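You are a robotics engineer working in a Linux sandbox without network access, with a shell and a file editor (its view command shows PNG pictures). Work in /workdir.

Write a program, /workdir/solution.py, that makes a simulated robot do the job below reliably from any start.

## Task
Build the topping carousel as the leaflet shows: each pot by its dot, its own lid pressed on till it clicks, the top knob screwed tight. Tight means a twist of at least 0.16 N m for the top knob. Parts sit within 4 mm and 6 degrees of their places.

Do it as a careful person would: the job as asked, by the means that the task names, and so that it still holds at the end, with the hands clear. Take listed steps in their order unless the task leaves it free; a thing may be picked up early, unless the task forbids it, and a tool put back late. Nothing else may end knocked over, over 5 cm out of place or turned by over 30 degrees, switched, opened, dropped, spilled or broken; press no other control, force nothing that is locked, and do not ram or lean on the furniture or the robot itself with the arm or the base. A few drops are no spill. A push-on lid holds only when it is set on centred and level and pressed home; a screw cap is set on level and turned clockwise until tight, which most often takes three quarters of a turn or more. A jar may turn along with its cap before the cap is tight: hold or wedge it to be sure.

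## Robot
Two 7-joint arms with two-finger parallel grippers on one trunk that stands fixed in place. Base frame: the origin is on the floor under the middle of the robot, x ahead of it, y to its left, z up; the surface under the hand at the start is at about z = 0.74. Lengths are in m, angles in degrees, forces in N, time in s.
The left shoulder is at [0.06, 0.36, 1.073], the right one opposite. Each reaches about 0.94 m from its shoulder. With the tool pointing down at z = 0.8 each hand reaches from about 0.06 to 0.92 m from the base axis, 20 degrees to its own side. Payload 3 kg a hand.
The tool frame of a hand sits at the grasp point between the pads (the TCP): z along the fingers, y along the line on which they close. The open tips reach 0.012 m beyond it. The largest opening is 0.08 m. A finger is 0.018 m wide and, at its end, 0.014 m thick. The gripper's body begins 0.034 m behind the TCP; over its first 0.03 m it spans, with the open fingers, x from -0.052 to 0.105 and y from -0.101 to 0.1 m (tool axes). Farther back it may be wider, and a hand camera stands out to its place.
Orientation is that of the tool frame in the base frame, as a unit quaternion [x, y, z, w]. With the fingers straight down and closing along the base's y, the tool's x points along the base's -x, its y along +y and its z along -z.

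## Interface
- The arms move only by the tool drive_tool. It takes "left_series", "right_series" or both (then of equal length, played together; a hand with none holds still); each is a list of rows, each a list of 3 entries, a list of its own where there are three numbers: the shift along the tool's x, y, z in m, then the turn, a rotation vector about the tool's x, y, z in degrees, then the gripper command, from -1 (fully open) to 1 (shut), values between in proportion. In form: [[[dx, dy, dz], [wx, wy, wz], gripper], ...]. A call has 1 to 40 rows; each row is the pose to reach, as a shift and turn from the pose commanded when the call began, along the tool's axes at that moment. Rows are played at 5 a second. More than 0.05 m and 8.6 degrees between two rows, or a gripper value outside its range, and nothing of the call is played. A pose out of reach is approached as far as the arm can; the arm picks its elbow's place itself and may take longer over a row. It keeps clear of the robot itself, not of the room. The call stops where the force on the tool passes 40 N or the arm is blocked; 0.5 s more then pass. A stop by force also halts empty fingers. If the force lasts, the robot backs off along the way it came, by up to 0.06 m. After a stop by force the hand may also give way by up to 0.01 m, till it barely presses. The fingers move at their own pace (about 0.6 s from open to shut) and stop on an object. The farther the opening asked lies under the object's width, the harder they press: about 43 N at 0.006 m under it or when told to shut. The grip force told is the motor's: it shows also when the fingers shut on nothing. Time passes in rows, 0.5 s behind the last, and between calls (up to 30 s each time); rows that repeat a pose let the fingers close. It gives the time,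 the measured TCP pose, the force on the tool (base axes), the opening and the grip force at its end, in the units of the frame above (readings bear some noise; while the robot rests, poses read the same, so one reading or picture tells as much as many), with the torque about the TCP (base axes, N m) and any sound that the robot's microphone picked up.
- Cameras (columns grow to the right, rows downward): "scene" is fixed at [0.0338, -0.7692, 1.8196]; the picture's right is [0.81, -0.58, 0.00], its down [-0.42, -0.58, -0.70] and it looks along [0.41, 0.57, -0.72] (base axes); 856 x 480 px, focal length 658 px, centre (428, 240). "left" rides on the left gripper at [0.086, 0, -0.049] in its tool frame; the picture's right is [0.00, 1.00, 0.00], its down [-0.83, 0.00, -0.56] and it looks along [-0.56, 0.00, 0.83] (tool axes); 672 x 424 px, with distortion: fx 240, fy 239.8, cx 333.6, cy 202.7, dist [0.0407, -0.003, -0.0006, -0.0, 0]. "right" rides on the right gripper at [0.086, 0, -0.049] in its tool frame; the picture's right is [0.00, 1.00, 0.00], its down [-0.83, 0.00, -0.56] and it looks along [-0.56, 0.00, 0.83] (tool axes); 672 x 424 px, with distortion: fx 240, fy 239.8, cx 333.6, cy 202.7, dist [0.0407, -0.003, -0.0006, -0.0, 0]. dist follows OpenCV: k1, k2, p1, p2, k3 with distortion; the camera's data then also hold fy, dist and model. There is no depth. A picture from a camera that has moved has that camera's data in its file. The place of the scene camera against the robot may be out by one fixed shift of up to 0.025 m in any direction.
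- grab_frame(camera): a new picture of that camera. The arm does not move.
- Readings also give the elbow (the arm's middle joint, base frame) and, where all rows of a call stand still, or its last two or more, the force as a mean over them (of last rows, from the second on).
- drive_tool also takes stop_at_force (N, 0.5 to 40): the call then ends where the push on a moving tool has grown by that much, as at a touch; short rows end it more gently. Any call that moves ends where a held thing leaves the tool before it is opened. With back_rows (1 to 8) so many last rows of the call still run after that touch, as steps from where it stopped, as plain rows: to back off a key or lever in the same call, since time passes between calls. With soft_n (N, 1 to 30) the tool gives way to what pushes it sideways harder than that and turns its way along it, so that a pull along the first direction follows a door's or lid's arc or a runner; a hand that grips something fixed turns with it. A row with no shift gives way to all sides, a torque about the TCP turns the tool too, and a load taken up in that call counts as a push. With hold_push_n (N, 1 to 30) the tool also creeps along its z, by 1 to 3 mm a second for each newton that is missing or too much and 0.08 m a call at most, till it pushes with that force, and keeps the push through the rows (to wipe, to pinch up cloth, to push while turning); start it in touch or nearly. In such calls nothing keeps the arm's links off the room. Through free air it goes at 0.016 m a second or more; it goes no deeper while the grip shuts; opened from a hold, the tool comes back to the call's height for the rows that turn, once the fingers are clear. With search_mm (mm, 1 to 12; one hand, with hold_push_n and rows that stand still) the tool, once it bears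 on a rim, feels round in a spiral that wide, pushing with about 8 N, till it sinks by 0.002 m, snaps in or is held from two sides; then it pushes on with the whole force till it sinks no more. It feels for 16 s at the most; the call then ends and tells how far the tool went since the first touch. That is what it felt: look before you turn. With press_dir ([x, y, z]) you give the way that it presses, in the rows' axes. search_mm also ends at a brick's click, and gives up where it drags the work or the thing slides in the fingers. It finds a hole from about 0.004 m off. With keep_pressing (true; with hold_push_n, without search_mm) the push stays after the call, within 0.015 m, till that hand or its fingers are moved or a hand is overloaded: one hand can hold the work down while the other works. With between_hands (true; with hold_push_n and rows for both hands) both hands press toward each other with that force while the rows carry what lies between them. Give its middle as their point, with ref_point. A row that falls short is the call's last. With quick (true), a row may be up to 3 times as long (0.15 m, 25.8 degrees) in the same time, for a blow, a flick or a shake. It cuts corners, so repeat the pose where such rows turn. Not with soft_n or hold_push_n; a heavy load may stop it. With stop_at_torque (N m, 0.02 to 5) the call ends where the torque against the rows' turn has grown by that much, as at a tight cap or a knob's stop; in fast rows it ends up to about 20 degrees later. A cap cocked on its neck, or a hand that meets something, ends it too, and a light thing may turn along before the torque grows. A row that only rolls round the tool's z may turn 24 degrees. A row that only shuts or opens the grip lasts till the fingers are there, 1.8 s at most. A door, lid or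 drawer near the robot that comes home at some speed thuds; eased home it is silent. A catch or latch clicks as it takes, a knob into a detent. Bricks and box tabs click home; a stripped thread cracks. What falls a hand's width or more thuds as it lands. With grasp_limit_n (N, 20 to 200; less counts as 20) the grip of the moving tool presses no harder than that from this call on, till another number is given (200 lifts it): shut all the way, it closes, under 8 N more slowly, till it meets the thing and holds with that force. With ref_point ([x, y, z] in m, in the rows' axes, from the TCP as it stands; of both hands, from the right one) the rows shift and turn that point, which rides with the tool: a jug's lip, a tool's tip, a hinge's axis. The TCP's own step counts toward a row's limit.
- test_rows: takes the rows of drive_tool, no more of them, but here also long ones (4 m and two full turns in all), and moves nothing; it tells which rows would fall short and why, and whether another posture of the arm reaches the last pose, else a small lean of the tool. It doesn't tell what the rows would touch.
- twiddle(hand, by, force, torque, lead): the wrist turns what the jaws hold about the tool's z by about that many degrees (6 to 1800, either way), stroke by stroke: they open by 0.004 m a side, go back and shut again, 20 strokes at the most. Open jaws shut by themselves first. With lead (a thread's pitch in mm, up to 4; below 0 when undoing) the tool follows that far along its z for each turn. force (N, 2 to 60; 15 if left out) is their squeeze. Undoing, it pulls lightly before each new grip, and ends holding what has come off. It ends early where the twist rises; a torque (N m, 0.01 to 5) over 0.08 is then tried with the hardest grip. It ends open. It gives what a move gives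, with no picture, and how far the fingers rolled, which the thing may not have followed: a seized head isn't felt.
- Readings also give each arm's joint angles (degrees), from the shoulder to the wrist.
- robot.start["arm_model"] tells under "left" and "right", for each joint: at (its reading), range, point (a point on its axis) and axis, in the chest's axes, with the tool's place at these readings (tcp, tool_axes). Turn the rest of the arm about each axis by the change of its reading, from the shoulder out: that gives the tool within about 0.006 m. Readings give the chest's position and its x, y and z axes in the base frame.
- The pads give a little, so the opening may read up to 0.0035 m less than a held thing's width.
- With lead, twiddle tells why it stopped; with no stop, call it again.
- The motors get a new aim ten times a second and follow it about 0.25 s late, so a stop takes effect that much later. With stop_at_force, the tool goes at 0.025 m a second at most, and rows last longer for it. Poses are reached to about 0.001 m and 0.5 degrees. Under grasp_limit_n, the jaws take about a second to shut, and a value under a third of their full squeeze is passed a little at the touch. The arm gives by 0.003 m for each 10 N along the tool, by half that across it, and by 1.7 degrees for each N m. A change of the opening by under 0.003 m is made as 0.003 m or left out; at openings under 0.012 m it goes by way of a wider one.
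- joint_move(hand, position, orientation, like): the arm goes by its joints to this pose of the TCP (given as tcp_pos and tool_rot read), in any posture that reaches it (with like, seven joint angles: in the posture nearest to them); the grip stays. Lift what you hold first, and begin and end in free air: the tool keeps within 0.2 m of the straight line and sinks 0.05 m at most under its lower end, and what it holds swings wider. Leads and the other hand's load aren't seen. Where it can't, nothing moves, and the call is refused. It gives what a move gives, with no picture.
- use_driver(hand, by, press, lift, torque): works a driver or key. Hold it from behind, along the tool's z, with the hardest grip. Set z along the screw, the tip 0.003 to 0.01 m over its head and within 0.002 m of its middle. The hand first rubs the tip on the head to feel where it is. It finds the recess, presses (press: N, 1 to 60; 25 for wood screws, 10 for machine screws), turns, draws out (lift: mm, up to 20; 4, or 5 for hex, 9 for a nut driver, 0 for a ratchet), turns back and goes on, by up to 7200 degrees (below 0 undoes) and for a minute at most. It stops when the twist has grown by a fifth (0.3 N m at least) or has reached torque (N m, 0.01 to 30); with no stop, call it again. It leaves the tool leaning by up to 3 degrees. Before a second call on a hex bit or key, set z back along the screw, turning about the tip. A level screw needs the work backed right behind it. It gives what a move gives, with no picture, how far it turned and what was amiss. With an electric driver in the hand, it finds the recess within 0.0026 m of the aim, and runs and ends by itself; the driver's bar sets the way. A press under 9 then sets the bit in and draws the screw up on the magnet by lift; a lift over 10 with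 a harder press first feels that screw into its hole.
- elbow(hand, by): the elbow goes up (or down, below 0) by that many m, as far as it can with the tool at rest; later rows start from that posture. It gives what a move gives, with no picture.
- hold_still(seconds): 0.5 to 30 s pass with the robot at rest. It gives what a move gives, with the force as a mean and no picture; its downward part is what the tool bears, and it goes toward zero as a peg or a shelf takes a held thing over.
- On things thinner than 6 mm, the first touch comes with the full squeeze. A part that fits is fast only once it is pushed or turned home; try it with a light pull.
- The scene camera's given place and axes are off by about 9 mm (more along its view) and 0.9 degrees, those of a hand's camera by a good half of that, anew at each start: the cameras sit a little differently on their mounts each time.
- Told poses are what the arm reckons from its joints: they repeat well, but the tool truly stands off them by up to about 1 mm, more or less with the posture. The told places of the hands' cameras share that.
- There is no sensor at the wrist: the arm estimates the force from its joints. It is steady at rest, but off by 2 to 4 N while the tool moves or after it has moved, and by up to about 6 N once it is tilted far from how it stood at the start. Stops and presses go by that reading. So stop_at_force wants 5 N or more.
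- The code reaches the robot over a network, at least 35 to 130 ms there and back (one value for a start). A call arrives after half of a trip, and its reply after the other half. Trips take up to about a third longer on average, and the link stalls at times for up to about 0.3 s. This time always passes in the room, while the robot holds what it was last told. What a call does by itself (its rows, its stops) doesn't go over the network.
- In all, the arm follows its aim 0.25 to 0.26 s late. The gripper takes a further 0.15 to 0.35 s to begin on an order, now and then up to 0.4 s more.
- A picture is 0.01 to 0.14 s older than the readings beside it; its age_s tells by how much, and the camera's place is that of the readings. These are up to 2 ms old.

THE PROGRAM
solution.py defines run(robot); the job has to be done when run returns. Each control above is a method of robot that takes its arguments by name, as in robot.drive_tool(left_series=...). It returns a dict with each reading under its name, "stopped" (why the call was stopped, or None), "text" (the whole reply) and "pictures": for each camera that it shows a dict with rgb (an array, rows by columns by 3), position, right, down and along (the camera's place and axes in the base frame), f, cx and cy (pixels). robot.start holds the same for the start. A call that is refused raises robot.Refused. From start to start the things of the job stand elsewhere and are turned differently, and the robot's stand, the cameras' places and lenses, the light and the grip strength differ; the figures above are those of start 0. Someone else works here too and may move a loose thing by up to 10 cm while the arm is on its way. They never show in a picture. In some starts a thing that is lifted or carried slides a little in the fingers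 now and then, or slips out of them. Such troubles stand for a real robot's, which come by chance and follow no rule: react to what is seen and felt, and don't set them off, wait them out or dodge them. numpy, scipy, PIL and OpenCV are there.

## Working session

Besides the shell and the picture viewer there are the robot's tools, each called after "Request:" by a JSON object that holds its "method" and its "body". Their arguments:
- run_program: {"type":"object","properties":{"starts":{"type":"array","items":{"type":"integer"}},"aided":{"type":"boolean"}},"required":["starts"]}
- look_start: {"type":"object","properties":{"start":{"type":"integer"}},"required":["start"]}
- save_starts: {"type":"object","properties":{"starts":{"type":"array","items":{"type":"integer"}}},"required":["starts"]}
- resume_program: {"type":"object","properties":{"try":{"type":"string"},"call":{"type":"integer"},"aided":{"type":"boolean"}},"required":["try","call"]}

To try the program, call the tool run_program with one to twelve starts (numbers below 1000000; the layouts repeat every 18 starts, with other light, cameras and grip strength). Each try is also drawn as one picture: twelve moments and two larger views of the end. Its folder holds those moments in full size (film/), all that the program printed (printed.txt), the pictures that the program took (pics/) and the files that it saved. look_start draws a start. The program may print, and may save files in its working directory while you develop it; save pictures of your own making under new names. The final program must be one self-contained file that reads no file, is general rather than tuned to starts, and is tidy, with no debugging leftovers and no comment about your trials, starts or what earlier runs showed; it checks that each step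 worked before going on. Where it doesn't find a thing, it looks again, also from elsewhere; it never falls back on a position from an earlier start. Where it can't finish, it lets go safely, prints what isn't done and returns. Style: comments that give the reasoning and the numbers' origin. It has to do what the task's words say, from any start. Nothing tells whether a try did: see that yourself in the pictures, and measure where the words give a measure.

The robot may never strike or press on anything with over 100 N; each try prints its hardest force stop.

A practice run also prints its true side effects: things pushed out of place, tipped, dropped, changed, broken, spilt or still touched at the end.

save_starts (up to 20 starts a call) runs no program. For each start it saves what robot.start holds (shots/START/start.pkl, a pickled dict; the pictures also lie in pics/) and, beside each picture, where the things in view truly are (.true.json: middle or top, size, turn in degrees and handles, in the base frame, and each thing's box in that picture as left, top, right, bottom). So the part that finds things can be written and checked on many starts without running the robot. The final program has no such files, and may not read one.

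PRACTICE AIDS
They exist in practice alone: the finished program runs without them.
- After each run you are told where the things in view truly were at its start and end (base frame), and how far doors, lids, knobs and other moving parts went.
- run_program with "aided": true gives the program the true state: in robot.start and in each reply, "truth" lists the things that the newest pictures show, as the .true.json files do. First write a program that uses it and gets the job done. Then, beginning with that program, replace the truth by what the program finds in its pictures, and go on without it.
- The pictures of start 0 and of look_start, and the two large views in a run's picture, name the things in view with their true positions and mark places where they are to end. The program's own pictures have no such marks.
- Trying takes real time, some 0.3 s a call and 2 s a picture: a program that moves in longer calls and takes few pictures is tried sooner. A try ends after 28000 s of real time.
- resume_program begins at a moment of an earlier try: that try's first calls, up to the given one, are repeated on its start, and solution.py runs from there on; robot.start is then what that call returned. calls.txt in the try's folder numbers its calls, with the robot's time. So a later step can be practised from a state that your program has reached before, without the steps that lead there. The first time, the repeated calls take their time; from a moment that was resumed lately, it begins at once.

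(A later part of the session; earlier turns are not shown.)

Request:
{"method": "run_program", "body": {"starts": [80,81,82,83,84,85], "aided": true}}

```text
start 80: the program ran to its end; ended at 1038 s after 356 calls; force stops 0; side effects: none; picture: runs/045_start80/film.png
truly, at the start (base frame, m): marble foot middle [0.682, 0.303, 0.829], turned -89.0 degrees; bearing ring middle [0.644, 0.839, 0.746], turned -174.0 degrees; turntable middle [0.656, 0.558, 0.764], turned -90.0 degrees; salsa pot middle [0.653, 0.006, 0.765], turned -90.0 degrees; sour cream pot middle [0.746, 0.104, 0.765], turned -143.0 degrees; guacamole pot middle [0.408, 0.163, 0.761], turned 165.0 degrees; cheese dip pot middle [0.735, 0.006, 0.765], turned -90.0 degrees; pickled onion pot middle [0.653, 0.088, 0.765], turned -90.0 degrees; sweet corn pot middle [0.571, 0.006, 0.765], turned -90.0 degrees; spacer column middle [0.467, 0.695, 0.77], turned -168.0 degrees; bottle tier middle [0.823, 0.54, 0.759], turned -90.0 degrees; red sauce bottle middle [0.53, 0.276, 0.785], turned -27.0 degrees; green sauce bottle middle [0.913, 0.204, 0.785], turned 117.0 degrees; red lid middle [0.59, -0.296, 0.747], turned -50.0 degrees; white lid middle [0.653, -0.076, 0.751], turned -90.0 degrees; green lid middle [0.735, -0.158, 0.751], turned -90.0 degrees
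truly, at the end (base frame, m): turntable middle [0.682, 0.303, 0.796], turned -97.0 degrees; salsa pot middle [0.672, 0.217, 0.802], turned -104.0 degrees; sour cream pot middle [0.753, 0.251, 0.802], turned -148.0 degrees; guacamole pot middle [0.763, 0.337, 0.802], turned 160.0 degrees; cheese dip pot middle [0.692, 0.389, 0.802], turned -63.0 degrees; pickled onion pot middle [0.613, 0.355, 0.802], turned -96.0 degrees; sweet corn pot middle [0.604, 0.269, 0.802], turned -96.0 degrees; bottle tier middle [0.683, 0.302, 0.89], turned -97.0 degrees; red sauce bottle middle [0.689, 0.357, 0.925], turned -67.0 degrees; green sauce bottle middle [0.675, 0.249, 0.925], turned 127.0 degrees; red lid middle [0.672, 0.217, 0.82], turned -60.0 degrees; white lid middle [0.753, 0.251, 0.82], turned -90.0 degrees; green lid middle [0.763, 0.337, 0.82], turned -90.0 degrees; orange lid middle [0.692, 0.389, 0.82], turned -41.0 degrees; purple lid middle [0.613, 0.355, 0.82], turned -93.0 degrees; yellow lid middle [0.604, 0.269, 0.82], turned -114.0 degrees
The carousel is built.

start 81: the program ran to its end; ended at 1038 s after 360 calls; force stops 0; side effects: none; picture: runs/045_start81/film.png
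truly, at the start (base frame, m): marble foot middle [0.619, 0.252, 0.829], turned -90.0 degrees; bearing ring middle [0.766, 0.648, 0.75], turned -90.0 degrees; turntable middle [0.606, 0.508, 0.764], turned -90.0 degrees; salsa pot middle [0.603, -0.044, 0.765], turned -90.0 degrees; sour cream pot middle [0.685, 0.038, 0.765], turned -90.0 degrees; guacamole pot middle [0.521, 0.038, 0.765], turned -90.0 degrees; cheese dip pot middle [0.685, -0.044, 0.765], turned -90.0 degrees; pickled onion pot middle [0.603, 0.038, 0.765], turned -90.0 degrees; sweet corn pot middle [0.521, -0.044, 0.765], turned -90.0 degrees; spacer column middle [0.502, 0.705, 0.77], turned -61.0 degrees; bottle tier middle [0.773, 0.49, 0.759], turned -90.0 degrees; red sauce bottle middle [0.756, 0.007, 0.789], turned 22.0 degrees; green sauce bottle middle [0.88, -0.051, 0.785], turned 60.0 degrees; red lid middle [0.66, -0.32, 0.747], turned -135.0 degrees; white lid middle [0.603, -0.126, 0.751], turned -90.0 degrees; green lid middle [0.768, -0.206, 0.751], turned 3.0 degrees
truly, at the end (base frame, m): turntable middle [0.619, 0.252, 0.796], turned -95.0 degrees; sour cream pot middle [0.688, 0.201, 0.802], turned -144.0 degrees; guacamole pot middle [0.698, 0.289, 0.802], turned -94.0 degrees; pickled onion pot middle [0.548, 0.301, 0.802], turned -96.0 degrees; sweet corn pot middle [0.54, 0.216, 0.802], turned -34.0 degrees; bottle tier middle [0.618, 0.252, 0.89], turned -96.0 degrees; red sauce bottle middle [0.624, 0.306, 0.925], turned 22.0 degrees; green sauce bottle middle [0.613, 0.197, 0.925], turned 109.0 degrees; red lid middle [0.61, 0.166, 0.82], turned -135.0 degrees; white lid middle [0.688, 0.201, 0.82], turned -90.0 degrees; green lid middle [0.698, 0.289, 0.82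], turned 2.0 degrees; orange lid middle [0.626, 0.337, 0.82], turned -42.0 degrees; purple lid middle [0.548, 0.301, 0.82], turned -92.0 degrees; yellow lid middle [0.54, 0.216, 0.82], turned -114.0 degrees; top knob middle [0.618, 0.251, 0.921], turned -21.0 degrees
The carousel is built.

start 82: the program ran to its end; ended at 1031 s after 343 calls; force stops 0; side effects: none; picture: runs/045_start82/film.png
truly, at the start (base frame, m): marble foot middle [0.644, 0.281, 0.829], turned -107.0 degrees; bearing ring middle [0.716, 0.816, 0.746], turned 51.0 degrees; turntable middle [0.654, 0.547, 0.764], turned -90.0 degrees; salsa pot middle [0.661, 0.009, 0.765], turned -89.0 degrees; sour cream pot middle [0.755, 0.1, 0.765], turned -137.0 degrees; guacamole pot middle [0.35, 0.158, 0.761], turned 105.0 degrees; cheese dip pot middle [0.743, 0.01, 0.765], turned -89.0 degrees; pickled onion pot middle [0.66, 0.091, 0.765], turned -89.0 degrees; sweet corn pot middle [0.579, 0.008, 0.765], turned -89.0 degrees; spacer column middle [0.814, 0.778, 0.77], turned 143.0 degrees; bottle tier middle [0.821, 0.528, 0.759], turned -90.0 degrees; red sauce bottle middle [0.599, 0.087, 0.789], turned -1.0 degrees; green sauce bottle middle [0.587, -0.155, 0.789], turned 149.0 degrees; red lid middle [0.551, -0.296, 0.747], turned 118.0 degrees; white lid middle [0.661, -0.073, 0.751], turned -89.0 degrees; green lid middle [0.744, -0.154, 0.751], turned -89.0 degrees
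truly, at the end (base frame, m): turntable middle [0.644, 0.281, 0.796], turned -93.0 degrees; sour cream pot middle [0.717, 0.233, 0.802], turned -138.0 degrees; guacamole pot middle [0.72, 0.321, 0.802], turned 103.0 degrees; pickled onion pot middle [0.571, 0.328, 0.802], turned 38.0 degrees; sweet corn pot middle [0.567, 0.242, 0.802], turned -93.0 degrees; bottle tier middle [0.644, 0.281, 0.89], turned -93.0 degrees; red sauce bottle middle [0.646, 0.336, 0.925], turned -1.0 degrees; green sauce bottle middle [0.641, 0.227, 0.925], turned 179.0 degrees; red lid middle [0.64, 0.195, 0.82], turned 118.0 degrees; white lid middle [0.717, 0.233, 0.82], turned -87.0 degrees; green lid middle [0.72, 0.321, 0.82], turned -89.0 degrees; orange lid middle [0.648, 0.367, 0.82], turned -150.0 degrees; purple lid middle [0.571, 0.328, 0.82], turned -91.0 degrees; yellow lid middle [0.567, 0.242, 0.82], turned 9.0 degrees; top knob middle [0.644, 0.281, 0.921], turned 81.0 degrees
The carousel is built.

start 83: the program ran to its end; ended at 1002 s after 351 calls; force stops 0; side effects: none; picture: runs/045_start83/film.png
truly, at the start (base frame, m): marble foot middle [0.661, 0.179, 0.829], turned 125.0 degrees; bearing ring middle [0.55, 0.691, 0.746], turned -165.0 degrees; turntable middle [0.606, 0.458, 0.764], turned -90.0 degrees; salsa pot middle [0.603, -0.094, 0.765], turned -90.0 degrees; sour cream pot middle [0.71, -0.021, 0.765], turned 115.0 degrees; guacamole pot middle [0.393, 0.013, 0.761], turned 4.0 degrees; cheese dip pot middle [0.685, -0.094, 0.765], turned -90.0 degrees; pickled onion pot middle [0.603, -0.012, 0.765], turned -90.0 degrees; sweet corn pot middle [0.521, -0.094, 0.765], turned -90.0 degrees; spacer column middle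 [0.736, 0.721, 0.77], turned 151.0 degrees; bottle tier middle [0.773, 0.44, 0.759], turned -90.0 degrees; red sauce bottle middle [0.772, -0.252, 0.789], turned -176.0 degrees; green sauce bottle middle [0.913, -0.091, 0.785], turned -47.0 degrees; red lid middle [0.51, -0.356, 0.747], turned -81.0 degrees; white lid middle [0.603, -0.176, 0.751], turned -90.0 degrees; green lid middle [0.693, -0.261, 0.751], turned 59.0 degrees
truly, at the end (base frame, m): turntable middle [0.661, 0.179, 0.796], turned -96.0 degrees; salsa pot middle [0.652, 0.094, 0.802], turned -95.0 degrees; sour cream pot middle [0.731, 0.129, 0.802], turned 110.0 degrees; sweet corn pot middle [0.582, 0.144, 0.802], turned -36.0 degrees; bottle tier middle [0.661, 0.179, 0.89], turned -96.0 degrees; red sauce bottle middle [0.667, 0.233, 0.925], turned -176.0 degrees; green sauce bottle middle [0.655, 0.125, 0.925], turned 3.0 degrees; red lid middle [0.652, 0.094, 0.82], turned -80.0 degrees; white lid middle [0.731, 0.129, 0.82], turned -88.0 degrees; green lid middle [0.74, 0.215, 0.82], turned 80.0 degrees; orange lid middle [0.669, 0.265, 0.82], turned -40.0 degrees; purple lid middle [0.591, 0.23, 0.82], turned -92.0 degrees; yellow lid middle [0.582, 0.144, 0.82], turned 10.0 degrees; top knob middle [0.661, 0.179, 0.921], turned -90.0 degrees
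ring: something has been moved
The carousel is built.

start 84: the program ran to its end; ended at 1248 s after 451 calls; force stops 0; side effects: none; picture: runs/045_start84/film.png
truly, at the start (base frame, m): marble foot middle [0.587, 0.178, 0.829], turned 41.0 degrees; bearing ring middle [0.766, 0.598, 0.75], turned -90.0 degrees; turntable middle [0.606, 0.458, 0.764], turned -90.0 degrees; salsa pot middle [0.603, -0.094, 0.765], turned -90.0 degrees; sour cream pot middle [0.683, -0.003, 0.765], turned 94.0 degrees; guacamole pot middle [0.384, 0.034, 0.761], turned -133.0 degrees; cheese dip pot middle [0.685, -0.094, 0.765], turned -90.0 degrees; pickled onion pot middle [0.603, -0.012, 0.765], turned -90.0 degrees; sweet corn pot middle [0.521, -0.094, 0.765], turned -90.0 degrees; spacer column middle [0.563, 0.679, 0.77], turned -155.0 degrees; bottle tier middle [0.773, 0.44, 0.759], turned -90.0 degrees; red sauce bottle middle [0.75, 0.009, 0.789], turned -167.0 degrees; green sauce bottle middle [0.891, -0.057, 0.785], turned -25.0 degrees; red lid middle [0.437, -0.268, 0.747], turned 44.0 degrees; white lid middle [0.603, -0.176, 0.751], turned -90.0 degrees; green lid middle [0.778, -0.376, 0.747], turned 139.0 degrees
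truly, at the end (base frame, m): marble foot middle [0.587, 0.178, 0.829], turned 41.0 degrees; turntable middle [0.587, 0.179, 0.796], turned -91.0 degrees; salsa pot middle [0.584, 0.092, 0.802], turned -89.0 degrees; sour cream pot middle [0.661, 0.134, 0.802], turned -157.0 degrees; guacamole pot middle [0.663, 0.221, 0.802], turned -136.0 degrees; cheese dip pot middle [0.588, 0.265, 0.802], turned 140.0 degrees; pickled onion pot middle [0.514, 0.224, 0.802], turned -90.0 degrees; sweet corn pot middle [0.512, 0.137, 0.802], turned -32.0 degrees; spacer column middle [0.587, 0.178, 0.846], turned -155.0 degrees; bottle tier middle [0.587, 0.178, 0.89], turned -92.0 degrees; red sauce bottle middle [0.589, 0.232, 0.925], turned -167.0 degrees; green sauce bottle middle [0.586, 0.124, 0.925], turned 35.0 degrees; red lid middle [0.584, 0.092, 0.82], turned 81.0 degrees; white lid middle [0.661, 0.134, 0.82], turned -88.0 degrees; green lid middle [0.663, 0.221, 0.82], turned 6.0 degrees; orange lid middle [0.588, 0.265, 0.82], turned -35.0 degrees
green lid: it did not click
green lid: it did not click
red lid: something has been moved
The carousel is built.

start 85: the program ran to its end; ended at 1122 s after 389 calls; force stops 0; side effects: none; picture: runs/045_start85/film.png
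truly, at the start (base frame, m): marble foot middle [0.657, 0.184, 0.829], turned -70.0 degrees; bearing ring middle [0.816, 0.598, 0.75], turned -90.0 degrees; turntable middle [0.656, 0.458, 0.764], turned -90.0 degrees; salsa pot middle [0.653, -0.094, 0.765], turned -90.0 degrees; sour cream pot middle [0.746, 0.004, 0.765], turned -117.0 degrees; guacamole pot middle [0.382, 0.069, 0.761], turned -45.0 degrees; cheese dip pot middle [0.735, -0.094, 0.765], turned -90.0 degrees; pickled onion pot middle [0.653, -0.012, 0.765], turned -90.0 degrees; sweet corn pot middle [0.571, -0.094, 0.765], turned -90.0 degrees; spacer column middle [0.413, 0.531, 0.77], turned -12.0 degrees; bottle tier middle [0.823, 0.44, 0.759], turned -90.0 degrees; red sauce bottle middle [0.572, -0.027, 0.789], turned -161.0 degrees; green sauce bottle middle [0.811, -0.07, 0.789], turned 123.0 degrees; red lid middle [0.438, -0.359, 0.747], turned 178.0 degrees; white lid middle [0.653, -0.176, 0.751], turned -90.0 degrees; green lid middle [0.809, -0.248, 0.751], turned -90.0 degrees
truly, at the end (base frame, m): turntable middle [0.657, 0.185, 0.796], turned -97.0 degrees; salsa pot middle [0.646, 0.099, 0.802], turned -96.0 degrees; sour cream pot middle [0.726, 0.132, 0.802], turned -123.0 degrees; guacamole pot middle [0.736, 0.218, 0.802], turned -51.0 degrees; cheese dip pot middle [0.667, 0.27, 0.802], turned -134.0 degrees; pickled onion pot middle [0.588, 0.237, 0.802], turned -175.0 degrees; sweet corn pot middle [0.577, 0.151, 0.802], turned -137.0 degrees; bottle tier middle [0.656, 0.185, 0.89], turned -96.0 degrees; red sauce bottle middle [0.662, 0.24, 0.925], turned -161.0 degrees; green sauce bottle middle [0.65, 0.131, 0.925], turned 126.0 degrees; red lid middle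 [0.646, 0.099, 0.82], turned -121.0 degrees; white lid middle [0.726, 0.132, 0.82], turned -9.0 degrees; green lid middle [0.736, 0.218, 0.82], turned -88.0 degrees; orange lid middle [0.667, 0.27, 0.82], turned -51.0 degrees; purple lid middle [0.588, 0.237, 0.82], turned -139.0 degrees; yellow lid middle [0.577, 0.151, 0.82], turned -116.0 degrees
orange pot: it slipped out of the fingers
The carousel is built.
```

```bash
cd /workdir; ls runs | tail -10; cat runs/045_start84/printed.txt; wc -l runs/045_start84/notes.txt; grep -n -i "green" runs/045_start84/notes.txt | head -50
```

```text
044_start76
044_start77
044_start78
044_start79
045_start80
045_start81
045_start82
045_start83
045_start84
045_start85
green lid: it did not click
green lid: it did not click
red lid: something has been moved
The carousel is built.
947 runs/045_start84/notes.txt
130: 36   73.5   trial green bottle [0.39  0.033 0.74 ] e 0.32 c 0.83
131: 36   73.5   trial green bottle [ 0.889 -0.058  0.74 ] e 0.60 c 0.73
132: 36   73.5   trial green bottle [ 0.777 -0.362  0.74 ] e 0.24 c 0.60
133: 36   73.5   trial green bottle [0.386 0.036 0.74 ] e 0.30 c 0.80
134: 36   73.5   trial green bottle [ 0.766 -0.372  0.74 ] e 0.23 c 0.53
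135: 36   73.5   trial green bottle [ 0.888 -0.057  0.74 ] e 0.58 c 0.72
136: 36   73.5   trial green bottle [ 0.768 -0.372  0.74 ] e 0.23 c 0.52
137: 36   73.5   trial green bottle [ 0.91  -0.052  0.74 ] e 0.20 c 0.43
186: 36   73.5   trial green pot [0.384 0.034 0.74 ] e 0.77 c 0.96
187: 36   73.5   trial green pot [ 0.772 -0.356  0.74 ] e 0.48 c 0.86
188: 36   73.5   trial green pot [ 0.895 -0.06   0.74 ] e 0.29 c 0.53
189: 36   73.5   trial green pot [ 0.774 -0.37   0.74 ] e 0.36 c 0.85
190: 36   73.5   trial green pot [0.376 0.037 0.74 ] e 0.42 c 0.88
191: 36   73.5   trial green pot [ 0.914 -0.057  0.74 ] e 0.13 c 0.46
192: 36   73.5   trial green pot [ 0.764 -0.362  0.74 ] e 0.38 c 0.85
193: 36   73.5   trial green pot [ 0.894 -0.063  0.74 ] e 0.29 c 0.50
234: 36   73.5   trial green lid [ 0.776 -0.374  0.74 ] e 0.79 c 0.94
235: 36   73.5   trial green lid [0.377 0.035 0.74 ] e 0.52 c 0.91
236: 36   73.5   trial green lid [ 0.897 -0.051  0.74 ] e 0.25 c 0.37
237: 36   73.5   trial green lid [ 0.776 -0.366  0.74 ] e 0.57 c 0.90
238: 36   73.5   trial green lid [0.372 0.037 0.74 ] e 0.44 c 0.88
239: 36   73.5   trial green lid [0.39  0.035 0.74 ] e 0.46 c 0.77
240: 36   73.5   trial green lid [ 0.899 -0.051  0.74 ] e 0.26 c 0.37
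241: 36   73.5   trial green lid [0.386 0.029 0.74 ] e 0.39 c 0.77
250: 36   73.5 found green lid [ 0.7772 -0.3751  0.7395] 6.981e-17 0.6167
252: 36   73.5 found green pot [0.384  0.0341 0.7402] 3.2e-16 0.6108
259: 36   73.5 found green bottle [ 0.8893 -0.0575  0.7406] -1.217e-16 0.3873
394:119  286.5 ===== green pot advance
395:119  286.5 grip green pot (0.59, 'left', -150.0, 0.0, 0.0, -150.0)
402:124  300.1 confirm green pot [0.3833 0.0342 0.74  ] [ 0.4 -0.5 -0. ] yaw 0.0 tilt 0.0 e 0.64 c 0.93
404:126  302.8 confirm green pot [0.3822 0.0334 0.7383] [-1.1 -0.8 -1.7] yaw 0.0 tilt 0.0 e 0.65 c 0.93
409:130  313.7 in hand green pot [-1.4  0.3  0.1] lean 0.4 e 0.62
418:135  322.4 confirm green pot [0.6627 0.2184 0.7798] [-0.1 -0.7 -0.7] yaw -0.5 tilt 0.2 e 0.67 c 0.87
419:135  322.4 SEATED green pot [-0.1 -0.7 -0.7] tilt 0.2 turn 0.0
550:211  505.7 ===== green lid advance
551:211  505.7 grip green lid (5.65, 'right', 160.0, -15.0, 0.0, 210.0)
558:216  520.0 confirm green lid [ 0.7773 -0.3761  0.7389] [ 0.1 -1.  -1.1] yaw 0.0 tilt 0.0 e 0.67 c 0.69
559:216  520.0 face green lid eye 0.92 match -0.09
561:218  523.3 confirm green lid [ 0.7769 -0.376   0.739 ] [-0.4  0.  -1. ] yaw 0.0 tilt 0.0 e 0.63 c 0.88
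566:222  535.2 in hand green lid [-0.3 -0.3 -0.8] lean -0.7 e 0.52
569:222  535.2 confirm green pot [0.6674 0.214  0.7799] [ 1.6  1.2 -0.6] yaw -5.0 tilt 0.0 e 0.55 c 0.88
577:229  555.2 TROUBLE green lid it did not click
584:235  570.8 confirm green lid [ 0.7726 -0.3757  0.7387] [-4.2 -0.1 -1.3] yaw 9.6 tilt 0.0 e 0.67 c 0.69
600:245  595.8 ===== green lid advance
601:245  595.8 grip green lid (5.82, 'right', 110.0, -15.0, 0.0, 210.0)
608:250  611.7 confirm green lid [ 0.7732 -0.3758  0.7387] [ 0.7 -0.1 -1.3] yaw 9.6 tilt 0.0 e 0.67 c 0.88
609:250  611.7 face green lid eye 0.92 match 0.01
611:252  615.0 confirm green lid [ 0.7729 -0.3753  0.7386] [-0.3  0.5 -1.4] yaw 9.6 tilt 0.0 e 0.66 c 0.88
616:256  626.8 in hand green lid [-1.1 -0.5 -0.1] lean 1.0 e 0.53
619:256  626.8 confirm green pot [0.6687 0.2157 0.7793] [ 1.9  0.7 -0.7] yaw -4.5 tilt 0.0 e 0.57 c 0.75
```

```bash
cd /workdir; cat dev/src/60_job*
```

```text
# ---------------------------------------------------------------------------- the job

LOOK_HEIGHT = 1.1        # at this height the hand is clear of everything on the table
HOVER = 0.075            # from this far above a grip the camera sees the part past the fingers
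TIGHT = 0.35             # N m: the 0.16 asked, and twice the scatter of the arm's estimate
OUTSIDE = 0.055          # this far beyond a thing under the turntable, the hand is clear of its rim
TRIES = 12
VIEW_TURNS = (0, -25, 15)                      # each new look over the table faces a little elsewhere
YAWS = np.arange(-230.0, 231, YAW_STEP)        # all that the last joint allows

# Pitches at which a part can be put in its place, best first. The spindle stands 0.155 m out of
# the foot, so for the low parts the hand leans and lets it pass between palm and camera.
PITCHES = {"ring": (-40,), "turntable": (-40,), "spacer": (-40,), "knob": (0,), "tier": (0, 15, 30),
           "pot": (0, -15, 15, 30), "lid": (0, -15, 15), "bottle": (0, 20, 30, 42)}
TABLE_PITCHES = (0, 20, -20, 30, -35, 42, -48)
SHALLOWS = (0, 0.4, 0.7, 1)
LEAN_RANGE = (-68, 22)   # beyond these pitches the hand meets the table before a low part does
SPINDLE_ROOM = 0.095     # so much of the spindle may stand above the TCP of the leaning hand

# Where to try a seat next, in steps of about its play. A picture tells least about the distance
# along the camera's view, the first axis here.
NUDGES = 0.0016 * np.array([(0, 0, 0), (-1, 0, 0), (1, 0, 0), (0, 1, 0), (0, -1, 0),
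                            (-2, 0, 0), (-1.3, 1.3, 0), (-1.3, -1.3, 0), (2, 0, 0)])

Grip = collections.namedtuple("Grip", "arm yaw pitch shallow end_yaw")


def stand_off(load, pitch):
    """How high the TCP is when the load (points in the tool frame) is down, or the hand nearly."""
    up = tool_rotation(0, pitch)[2]
    return max(-(load @ up).min(), 0.004 - (BODY @ up).min())


def cheapest_lanes(tolls, stride, lane):
    """The way through rows of tolls, from middle lane to middle lane, that costs the least."""
    lanes = np.arange(tolls.shape[1])
    change = abs(lanes - lanes[:, None])
    length = np.where(change <= 2, np.hypot(stride, lane * change), np.inf)
    total, sources = np.where(lanes == lanes.mean(), 0, np.inf), []
    for behind, ahead in itertools.pairwise(tolls):
        options = total + length * (behind + ahead[:, None])
        sources.append(options.argmin(1))
        total = options.min(1)
    way = [len(lanes) // 2]
    for source in sources[::-1]:
        way.append(source[way[-1]])
    return total[way[0]], way[::-1]


class Job:
    def __init__(self, robot):
        self.table = Table()
        self.arms = [Arm(robot, "left"), Arm(robot, "right")]
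        self.tried = collections.defaultdict(list)     # the grips used on each part so far
        self.came_from = []                    # where the held part stood, if on the ground
        self.view_turns = itertools.cycle(VIEW_TURNS)

    # ------------------------------------------------------------------------ getting about

    def route(self, arm, start, goal):
        """Poses between two others that clear everything.

        A load is carried low and round other things rather than over them, so that it
        comes to little harm should it slip.
        """
        table, stride = self.table, 0.022 if arm.held else 0.04
        relief = table.relief([arm.held]).widened(BERTH)
        relief.heights = np.max([relief.heights, table.ground.heights, table.rims.heights], 0)
        length = apart(start, goal)
        count = int(max(length / stride, np.linalg.norm((goal - start)[3:]) / 7)) + 2
        along = np.linspace(0, 1, count)
        # A short way with a wide turn may need the hand to draw in, rather than to step aside.
        across = bearing(goal - start) + 90 if length > 0.15 else bearing(goal[:3] - arm.chain.shoulder)
        aside = np.outer(0.02 * np.arange(-12, 13), [*heading(across), 0, 0])
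        ways = []
        for turning in ((0, 1), (0, 0.6), (0.4, 1)):       # turn all the way, early or late
            share = np.column_stack([along] * 3 + [ramp(along, *turning)] * 2)
            poses = ((start + share * (goal - start))[:, None] + aside).reshape(-1, 5)
            strain, points = arm.body(poses, max(arm.width, arm.opening))
            climb = (relief.at(points) + BERTH - points[..., 2]).max(1)
            if arm.held:
                fall = poses[:, 2] + climb - stand_off(arm.load(), start[4]) - TABLE_Z
                over_things, at_brink = relief.at(poses) > TABLE_Z + 0.006, table.inland(poses) < 0.05
                tolls = 1 + 40 * fall + 2 * over_things + 100 * at_brink
            else:
                climb = np.maximum(climb, 0)
                tolls = 1 + 10 * climb
            tolls += 30 * ramp(strain, 1, 5) + 300 * ramp(table.off_walls(points), BERTH, 0)
            poses[:, 2] += climb
            cost, lanes = cheapest_lanes(tolls.reshape(count, -1), max(length / count, 0.01), 0.02)
            ways.append((cost, poses.reshape(count, -1, 5)[np.arange(count), lanes]))
            if cost < 2.1 * max(length, 0.01 * count):     # nothing is in the way
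                break
        way = min(ways, key=lambda entry: entry[0])[1]
        way[[0, -1], 2] = np.maximum(way[[0, -1], 2], [start[2], goal[2]])
        # Each height holds for the neighbouring poses too, and is reached by a slope.
        steps = np.maximum(abs(np.arange(count) - np.arange(count)[:, None]) - 1, 0)
        way[:, 2] = (way[:, 2] - 1.2 * stride * steps).max(1)
        note("route", arm.side, "cost %.2f top %.3f low %.3f aside %.2f n %d" % (min(w[0] for w in ways), way[:, 2].max(), way[:, 2].min(), abs((way[:, :2] - start[:2]) @ aside[-1, :2]).max() / 0.24, count))  # DBG
        return way

    def travel(self, arm, place, yaw, pitch, opening=None):
        start, goal = arm.pose(), np.array([*place, yaw, pitch])
        way = self.route(arm, start, goal)
        if opening is not None and arm.aim[2] < way[0, 2] - 0.002:     # get clear before the jaws move
            arm.move(way[0, :3], rest=1)
        # The arm rounds corners, so it rests for a row at the top of a climb or descent.
        arm.move(place, yaw, pitch, opening, step=0.035 if arm.held else 0.048, rest=1,
                 via=[way[0], *way, way[-1]])

    def park(self, arm):
        """Draw a hand back to its own side, out of the other arm's way."""
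        place, yaw = PARKING[arm.side]
        if not arm.parked:
            try:
                self.travel(arm, place, yaw, 0)
            except Trouble:
                arm.withdraw(LOOK_HEIGHT)
            if abs(arm.joints[2]) > 10 or apart(arm.aim, place) > 0.01:
                arm.straighten(place, yaw)
            arm.parked = True

    def take_turn(self, arm):
        """Park the other hand, and this one too if its elbow has wandered far."""
        for other in self.arms:
            if other is not arm or abs(arm.joints[2]) > 40:
                self.park(other)

    def view_from(self, arm, eye, yaw, pitch):
        """Take a picture with the camera about there; a view cut short is still a view."""
        with contextlib.suppress(Trouble):
            self.travel(arm, eye - tool_rotation(yaw, pitch) @ arm.camera.eye_in_tool, yaw, pitch, OPEN)
        return arm.look()

    def view_of(self, arm, place, distance, yaw, pitch):
        """A picture with this place in its middle, from nearby if the arm can't get just there."""
        eye = place - distance * tool_rotation(yaw, pitch) @ arm.camera.axes_in_tool[:, 2]
        inward = -heading(bearing(eye - arm.chain.shoulder))
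        eyes = eye + np.array([back * inward + rise * UP for rise in (0, 0.05, 0.1, 0.15)
                               for back in (0, 0.05, -0.05, 0.1, -0.1, 0.15, 0.2, 0.25, 0.3)])
        tcps = eyes - tool_rotation(yaw, pitch) @ arm.camera.eye_in_tool
        # The hand needs room below it, and reach to spare for the climb with which it leaves.
        yaws, pitches = np.full(len(tcps), yaw), np.full(len(tcps), pitch)
        gaps = self.table.judge(arm, np.c_[tcps - 0.03 * UP, yaws, pitches], OPEN)[1]
        strain = arm.body(np.c_[tcps + 0.03 * UP, yaws, pitches], OPEN)[0]
        cost = np.linalg.norm(eyes - eye, axis=1) + 0.03 * strain + (gaps < BERTH)
        return self.view_from(arm, eyes[cost.argmin()], yaw, pitch) if cost.min() < 1 else arm.look()

    # ------------------------------------------------------------------------ finding things

    def overview(self, arm, turn):
        """Three pictures from high over the arm's half of the table. The fingers hide one
        side of each, so the camera faces three ways."""
        self.take_turn(arm)
        side = arm.chain.sense
        middle = 0.42 if side > 0 else -0.15
        return [self.view_from(arm, np.array([x, middle + side * y, z]), -side * (yaw + turn), pitch)
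                for x, y, z, yaw, pitch in ((0.52, -0.02, 1.25, 0, -28), (0.62, 0.03, 1.22, 85, -25),
                                            (0.72, -0.1, 1.2, 160, -30))]

    def calibration_views(self, arm, anchor, turn):
        """Find one large part from above and set the camera's tint, then look at the part from
        nearby: close views at other leans tell the camera's shift from its turn."""
        side = arm.chain.sense
        views = self.overview(arm, turn)
        arm.camera.balance(views)
        self.table.search(views, [anchor])
        if anchor.pos is None:
            raise Trouble("it is nowhere to be seen")
        sight = anchor.pos + [0, 0 if side > 0 else -0.12, 0.02]
        for offset, distance, yaw, pitch in ((0.04, 0.33, 130, -5), (-0.04, 0.3, 70, -38),
                                             (0.05, 0.33, 30, 5), (-0.05, 0.3, -25, -20)):
            yaw = -side * (yaw + turn)
            views.append(self.view_of(arm, sight + offset * heading(90 + yaw), distance, yaw, pitch))
        return views

    def calibrate(self, arm, anchor):
        """Learn a camera's tint and seat from views of one large part, and return the views."""
        camera = arm.camera
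        for turn in VIEW_TURNS:
            camera.forget()
            try:
                views = self.calibration_views(arm, anchor, turn)
            except Trouble as trouble:
                print(f"{anchor.name}: {trouble}")
                continue
            camera.fit_seat(views, anchor)
            note("seat", arm.side, camera.shift * 1000, Rotation.from_matrix(camera.turn).as_rotvec(degrees=True), np.round([evidence([v], anchor)[0] for v in views], 2))  # DBG
            # If a view disagrees, the part was moved between the pictures.
            if all(evidence([view], anchor)[0] > 0.3 for view in views if anchor.in_plain_view(view, ())):
                camera.doubt = 0.003
                for view in views:
                    view.refresh()
                return views
        raise Trouble(f"the {anchor.name} is not to be made out")

    def survey(self):
        """Look over the table with each hand, calibrate both cameras and find every part."""
        table, (left, right) = self.table, self.arms
        for arm in self.arms:
            arm.withdraw(LOOK_HEIGHT)
        views = self.calibrate(right, table["foot"]) + self.calibrate(left, table["turntable"])
        table.read_dots(views)
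        table.first_yaw = table["turntable"].yaw
        table.read_room(views)
        table.search(views, [thing for thing in table.things if thing.pos is None])
        # With many flat parts on known levels in the fit, the cameras' seats come out better.
        for arm in self.arms:
            own = [view for view in views if view.camera is arm.camera]
            flat = [thing for thing in table.known() if thing.kind not in ("knob", "spacer", "bottle")
                    and min(apart(view.eye, thing.pos) for view in own) < 0.25]
            for thing in flat:
                thing.pos[2] = table.level(thing.pos)
            adjust(own, flat, (0.004, 0.004, 0, 0, 0, 5), table.known(), (2.5, 2, 1.5, 1.5), arm.camera)
            arm.camera.doubt = 0.0005
            note("seat", arm.side, arm.camera.shift * 1000, Rotation.from_matrix(arm.camera.turn).as_rotvec(degrees=True))  # DBG

    def look_at(self, place):
        """Pictures of a place from three sides, by the nearer hand."""
        arm = min(self.arms, key=lambda arm: apart(arm.chain.shoulder, place))
        self.take_turn(arm)
        facing, side = bearing(place - arm.chain.shoulder), arm.chain.sense
        return [self.view_of(arm, at_height(place, TABLE_Z + 0.03), 0.33, facing - side * yaw, pitch)
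                for yaw, pitch in ((-30, -10), (60, -15), (150, -15))]

    def find(self, thing):
        """Look for a thing where it was last known, then over the whole table."""
        note("find", thing.name)  # DBG
        table, was_done = self.table, thing.done
        if thing.kind == "foot":
            if not table.confirm_base(self.look_at(thing.pos)):
                raise Trouble("the carousel is not to be made out")
            return
        thing.done, best = False, (LIKELY, None, thing.rot)
        for afar in (thing.pos is None, True):
            if afar:
                turn = next(self.view_turns)
                table.search_fallen([view for arm in self.arms for view in self.overview(arm, turn)], thing)
            place = (table.base() if thing.pos is None else thing).pos
            views = self.look_at(place)
            if apart(place, table.base().pos) < 0.2 and thing.kind != "turntable":
                table.confirm_base(views)
            merit = table.search_fallen(views, thing)
            for view in views:
                table.watch(view, [thing])
            if merit > best[0]:
                best = merit, thing.pos, thing.rot
            # A weak match counts only if it is where the thing was put, or if the table has no better.
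            if merit > SURE or merit > LIKELY and was_done and table.seated(thing):
                break
        _, thing.pos, thing.rot = best
        thing.doubted = False
        if thing.pos is None:
            raise Trouble("it is nowhere to be seen")
        # A part that has dropped into its seat can stay, unless it has to click or be screwed.
        may_stay = was_done or thing.kind not in ("lid", "knob")
        if may_stay and table.is_due(thing) and table.seated(thing):
            table.settle(thing, thing.pos)

    # ------------------------------------------------------------------------ choosing a grip

    def costs(self, arm, tcps, yaws, pitch, width, skip, hover=HOVER):
        """For each yaw, how awkward it is to come down to a pose (infinite: impossible)."""
        poses = np.c_[tcps + np.zeros((len(yaws), 3)), yaws, np.full(len(yaws), pitch)]
        strain, gaps = self.table.judge(arm, poses, width + CLEARANCE, skip)
        strain += arm.chain.solve(poses[:, :3] + hover * UP, yaws, tool_rotation(yaws, pitch))[0]
        return 0.75 * strain + np.where(gaps > 0, 6 * ramp(gaps, BERTH, 0) ** 2, np.inf)
< truncated lines 268-437 >
...    self.table.rest(other)
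        if self.table.overhung(thing) and self.pull_out(thing):
            return
        if thing.tilt > 8:
            if not self.stand_up(thing):
                self.make_room(thing)
        elif grip := self.grip_to_seat(thing):
            self.pick(thing, grip)
            self.place(thing, grip)
            self.inspect(thing, grip.arm)
        elif not self.move_aside(thing):
            self.make_room(thing)

    # ------------------------------------------------------------------------ handling

    def pick(self, thing, grip):
        arm, table = grip.arm, self.table
        self.tried[thing.name].append(grip)
        self.take_turn(arm)
        thing.doubted = True                   # should the way there fail, it gets a fresh look
        point = thing.grip_point(grip.yaw, grip.pitch, grip.shallow)
        self.travel(arm, point + HOVER * UP, grip.yaw, grip.pitch, thing.width + CLEARANCE)
        # A second look follows with the fingertips just over the thing, as it may be moved meanwhile.
        for span, height in ((0.012, thing.top + 0.022), (0.004, 0)):
            view = arm.look()
            table.watch(view, [thing])
            thing.doubted = not table.confirm([view], thing, span)
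            if any(other.doubted and apart(other.pos, thing.pos) < 0.25 for other in table.known()):
                raise Trouble("something has been moved")
            if height and thing.kind == "lid" and shows_other_face(view, thing, table.known()):
                thing.turn_over()
                raise Trouble("it lies the other way round")
            table.rest(thing)
            point = thing.grip_point(grip.yaw, grip.pitch, grip.shallow)
            if arm.move(at_height(point, max(point[2], height)), step=0.005, rest=1, stop_at_force=7):
                if arm.tcp[2] > point[2] + 0.003:      # a touch any lower is a tray's rim
                    thing.doubted = True
                    raise Trouble("the hand met something on the way down")
                arm.move(arm.tcp + 0.0015 * UP)
        arm.move(opening=0, rest=3)
        if abs(arm.width - thing.width) > (0.003 if thing.tilt < 8 else 0.005):
            thing.doubted = True
            raise Trouble("the fingers did not close on it")
        # The jaws centre it along their line.
        thing.pos = thing.pos + arm.tool[:, 1] * ((arm.tcp - point) @ arm.tool[:, 1])
        stood = thing.plumb and thing.pos[2] < TABLE_Z + 0.01
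        self.came_from = [at_height(thing.pos, table.level(thing.pos))] if stood else []
        arm.take(thing)
        arm.heard = ""

    def remeasure(self, arm, view):
        """See how the held thing lies in the fingers, and return the pitch that sets it upright.

        It can slide in the pads' plane, turn about the closing line, and roll between the pads as
        they shut. What it seems to be off along that line is the camera's error, which the seat
        in the same picture shares.
        """
        thing, (yaw, pitch) = arm.held, arm.angles()
        before = thing.pos, thing.rot
        spin = 6 * (thing.kind in FLAT)
        align([view], thing, 0.0045, turns=range(-spin, spin + 1, 2),
              lifts=np.arange(-0.018, 0.004, 0.0015), step=0.0015)
        adjust([view], [thing], (0.004, 0.002, 0.004, 0, 5, spin), yaw=yaw)
        edges = evidence([view], thing)[0]
        lean = np.degrees(np.arcsin(thing.rot[:, 2] @ heading(yaw)))
        note("in hand", thing.name, ((thing.pos - before[0]) @ about_z(yaw) * 1000).round(1), "lean %.1f e %.2f" % (lean, edges))  # DBG
        # A thing that has slid far may have tipped as well, so it has to match clearly.
        slid = np.linalg.norm(thing.pos - before[0]) > 0.008 or arm.width < arm.span - 0.003
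        # Pitching the hand makes up for a lean, except for the knob, which is turned about the tool's z.
        if edges < SEEN + 0.2 * slid or abs(lean) > (3.5 if thing.kind == "knob" else 12):
            thing.pos, thing.rot, thing.doubted = *before, True
            raise Trouble("it does not lie in the fingers as it should")
        if abs(lean) < 2 or thing.kind == "knob":      # within the fit's scatter
            thing.rot, lean = about_z(thing.yaw), 0
        arm.take(thing)
        return pitch + lean

    def set_down(self, arm, spot, yaw, pitch):
        thing, down = arm.held, spot + stand_off(arm.load(), pitch) * UP
        self.travel(arm, down + BERTH * UP, yaw, pitch)
        arm.move(down - (0.002 + SAG * thing.doubted) * UP, step=0.0015, stop_at_force=6)
        arm.let_go()
        upright = thing.tilt < 35 and not thing.doubted
        if upright:
            thing.pos, thing.rot = at_height(thing.pos, spot[2]), about_z(thing.yaw)
        arm.rise(HOVER)
        thing.doubted = not (upright and abs(pitch) < 45 and self.table.confirm([arm.look()], thing, 0.012))

    def line_up(self, thing, grip):
        """Carry the held thing over its seat, measure both there, and bring it down to the mouth."""
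        arm, table = grip.arm, self.table
        yaw, pitch = grip.end_yaw, grip.pitch
        for _ in range(3):
            guide, seat, _ = table.seat(thing)
            over = at_height(seat, self.hover_height(thing))
            self.travel(arm, arm.tcp_for(over, tool_rotation(yaw, pitch)), yaw, pitch)
            view = arm.look()
            pitch = self.remeasure(arm, view)
            if thing.kind == "turntable":      # it hides the foot, last seen just before
                break
            if not table.confirm_base([view]):
                table["foot"].doubted = True
                raise Trouble("the carousel is not where it was")
            if (guide.kind == "pot" and not table.confirm([view], guide, 0.005)
                    or guide.kind == "tier" and not table.confirm_tier([view])):
                guide.doubted = True
                raise Trouble(f"the {guide.name} is not in its place")
            if apart(table.seat(thing)[1], seat) < 0.012:
                break
        _, seat, mouth = table.seat(thing)
        if thing.kind == "tier":
            yaw += wrap(*table.turn_due(thing))
        table["foot"].doubted = True           # should what follows fail, it gets a fresh look
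        if arm.move(arm.tcp_for(at_height(seat, mouth + 0.008), tool_rotation(yaw, pitch)), yaw, pitch,
                    step=0.005, rest=1, stop_at_force=7):
            raise Trouble("something is in the way")

    def place(self, thing, grip):
        """Put the held thing in its seat, and let go of it."""
        arm, table = grip.arm, self.table
        # A knob that is on its stud already stays there: lifted, it might take the carousel along.
        if thing.kind != "knob" or apart(thing.pos, table["foot"].pos) > 0.006:
            self.line_up(thing, grip)
        _, seat, mouth = table.seat(thing)
        if thing.kind == "knob":
            self.screw_on(arm, seat)
        else:
            if thing.kind in STACK:
                self.thread(arm, self.release_height(thing))
            else:
                self.sink(arm, seat, mouth)
            if thing.kind == "lid":
                self.press(arm, seat)
            elif thing.kind == "bottle":
                self.steer_tier(arm)
                seat = table.seat(thing)[1]
            arm.let_go()
        table["foot"].doubted = False
        table.settle(thing, seat)

    def feel_for_bore(self, arm):
        arm.move(rest=1, hold_push_n=10, search_mm=4, press_dir=(-UP @ arm.aim_tool).tolist())

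    def thread(self, arm, depth):
        """Slide the held part down the spindle. It may stand on the tip, and it may catch where
        the stud widens into the shaft, 0.013 m lower."""
        thing, past = arm.held, SPINDLE_TIP - 0.02
        for _ in range(3):
            if thing.pos[2] < past + 0.002 or not arm.lower(past):
                break
            self.feel_for_bore(arm)
        if thing.pos[2] > past + 0.002:
            raise Trouble("it did not go onto the spindle")
        for _ in range(4):                     # the bore has 0.3 mm of play and rubs on the way
            if thing.pos[2] > depth + 0.008:
                arm.lower(depth + 0.005, step=0.004, force=14)
        if thing.pos[2] > depth + 0.015:
            raise Trouble("it sticks on the spindle")
        if thing.pos[2] > depth + 0.001:
            arm.lower(depth - 0.002 * (thing.kind in ("spacer", "tier")))

    def sink(self, arm, seat, mouth):
        """Lower the held thing into its seat. If it lands on the rim, lift it and try a little
        to the side: rubbing round would only spin the turntable."""
        thing = arm.held
        for offset in NUDGES @ about_z(arm.angles()[0]).T:
            if offset.any():
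                arm.move(arm.tcp_for(at_height(seat + offset, mouth + 0.006)), step=0.003, rest=1)
            arm.lower(seat[2] - 0.004)
            if thing.pos[2] < (seat[2] + mouth) / 2:
                return
            arm.rise(0.007)
        raise Trouble("it did not go into its seat")

    def press(self, arm, seat):
        """Most lids snap home between 14 and 20 N. A call is cut off at 40 N, and the arm
        gives by 0.003 m for each 10 N, so the aim lies well below the seat."""
        for push, below in ((25, 0.016), (32, 0.02)):
            if "snap" not in arm.heard:
                arm.lower(seat[2] - below, step=0.001, force=max(5, push - max(3, arm.force[2])))
        if "snap" not in arm.heard:
            raise Trouble("it did not click")

    def steer_tier(self, arm):
        """With the bottle in its well as a handle, turn the tier back onto its line."""
        turntable, tier = self.table["turntable"], self.table["tier"]
        lever = arm.held.pos - turntable.pos
        turn = wrap(turntable.yaw - bearing(lever), 180)
        note("steer %.1f" % turn)  # DBG
        if abs(turn) > 1.5:                    # the well's play is worth 1 degree
            swing = about_z(turn) @ lever - lever
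            arm.move(arm.aim + swing + 0.002 * UP, step=0.002, rest=1, stop_at_force=8)
            tier.rot = about_z(bearing(arm.held.pos - turntable.pos) - bearing(lever)) @ tier.rot

    def screw_on(self, arm, seat):
        """Set the knob on the stud and turn it till it is tight."""
        knob = arm.held
        if knob.pos[2] > SPINDLE_TIP + 0.004:
            arm.lower(SPINDLE_TIP - 0.008, step=0.001, force=5)
            # In its bore it sits only 0.003 m lower than on the tip, so the hand always feels round.
            self.feel_for_bore(arm)
            note("KNOB at %.1f" % (knob.pos[2] * 1000))  # DBG
            if knob.pos[2] > SPINDLE_TIP - 0.002:
                raise Trouble("it did not go onto the stud")
        arm.held, knob.doubted, stops = None, True, 0
        # The thread takes six turns. One stop may be a false reading, so it takes two.
        for _ in range(10):
            stops += arm.twiddle(720, TIGHT)
            if stops == 2:
                knob.doubted = False
                return
            # The hand lags behind the sinking knob, so the open jaws go down to where it ends.
            home = at_height(arm.aim, seat[2] + knob.shape.grip[0])
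            arm.move(home, pitch=0, step=0.003, stop_at_force=10)
        raise Trouble("it did not come tight")

    def inspect(self, thing, arm):
        """Draw the hand up and see whether the thing sits where it belongs. If one picture
        leaves doubt, the thing is looked at from all round before the next step."""
        table = self.table
        arm.rise(max(HOVER, SPINDLE_TIP + 0.03 - arm.aim[2] if thing.kind in STACK else 0))
        view = arm.look()
        table.confirm_base([view])
        table.watch(view, [thing])
        aside, lean = (0.001, 0) if thing.kind in STACK else (0.002, 3)
        slack = aside, aside, 0.004, lean, lean, table.slack(thing)[5]
        seen = table.confirm([view], thing, 0.0015, slack, lifts=np.arange(0, 0.012, 0.002))
        if seen and table.seated(thing):
            table.settle(thing, thing.pos)
        else:
            thing.doubted = True

    def put_back(self, arm):
        """Set the held thing on the table, where it came from if that can be done."""
        thing = arm.held
        if apart(thing.pos, self.table["foot"].pos) < 0.1:
            with contextlib.suppress(Trouble):     # straight up and out of its seat
                arm.rise(max(0, self.hover_height(thing) - thing.pos[2]))
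        for spot in self.came_from + self.table.free_spots(thing, (0.45, thing.pos[1])):
            if arm.held and (landing := self.landing(arm, thing, arm.load(), *arm.angles(), [spot])):
                with contextlib.suppress(Trouble):
                    self.set_down(arm, *landing, arm.angles()[1])
        if arm.held:                           # there is no way to a free spot: down where it is
            with contextlib.suppress(Trouble):
                arm.lower(TABLE_Z, step=0.003)
            thing.doubted = True
            arm.let_go()

    def recover(self):
        """Leave both hands empty and raised."""
        for arm in self.arms:
            with contextlib.suppress(Trouble):
                if arm.held:
                    self.put_back(arm)
                if not arm.parked:
                    arm.move(opening=min(OPEN, max(arm.opening, arm.width + CLEARANCE)), rest=2)
                    arm.withdraw(SPINDLE_TIP + 0.04)

    def build(self):
        """Work through the leaflet. Each round first finds whatever has gone from its place."""
        self.survey()
        table, rounds = self.table, collections.Counter()
        for thing in table.things:
            thing.doubted = thing.pos is None
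        while True:
            thing = (next((thing for thing in table.things[::-1] if thing.doubted), None)
                     or next((table[name] for name in ORDER if not table[name].done), None))
            if thing is None:
                return
            step = self.find if thing.doubted or thing.pos is None else self.advance
            # A part that is out of sight gets three searches of the whole table.
            rounds[thing, step] += 1 if thing.pos is not None else TRIES / 3
            if rounds[thing, step] > TRIES:
                return
            note("=====", thing.name, step.__name__)  # DBG
            try:
                step(thing)
            except Trouble as trouble:
                print(f"{thing.name}: {trouble}")
                note("TROUBLE", thing.name, trouble)  # DBG
                self.recover()


def run(robot):
    job = Job(robot)
    try:
        job.build()
    except Trouble as trouble:
        print(trouble)
    for arm in job.arms:
        with contextlib.suppress(Trouble):
            job.park(arm)
    missing = [name for name in ORDER if not job.table[name].done]
    print("Not done: " + ", ".join(missing) if missing else "The carousel is built.")
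    return job  # DBG
```

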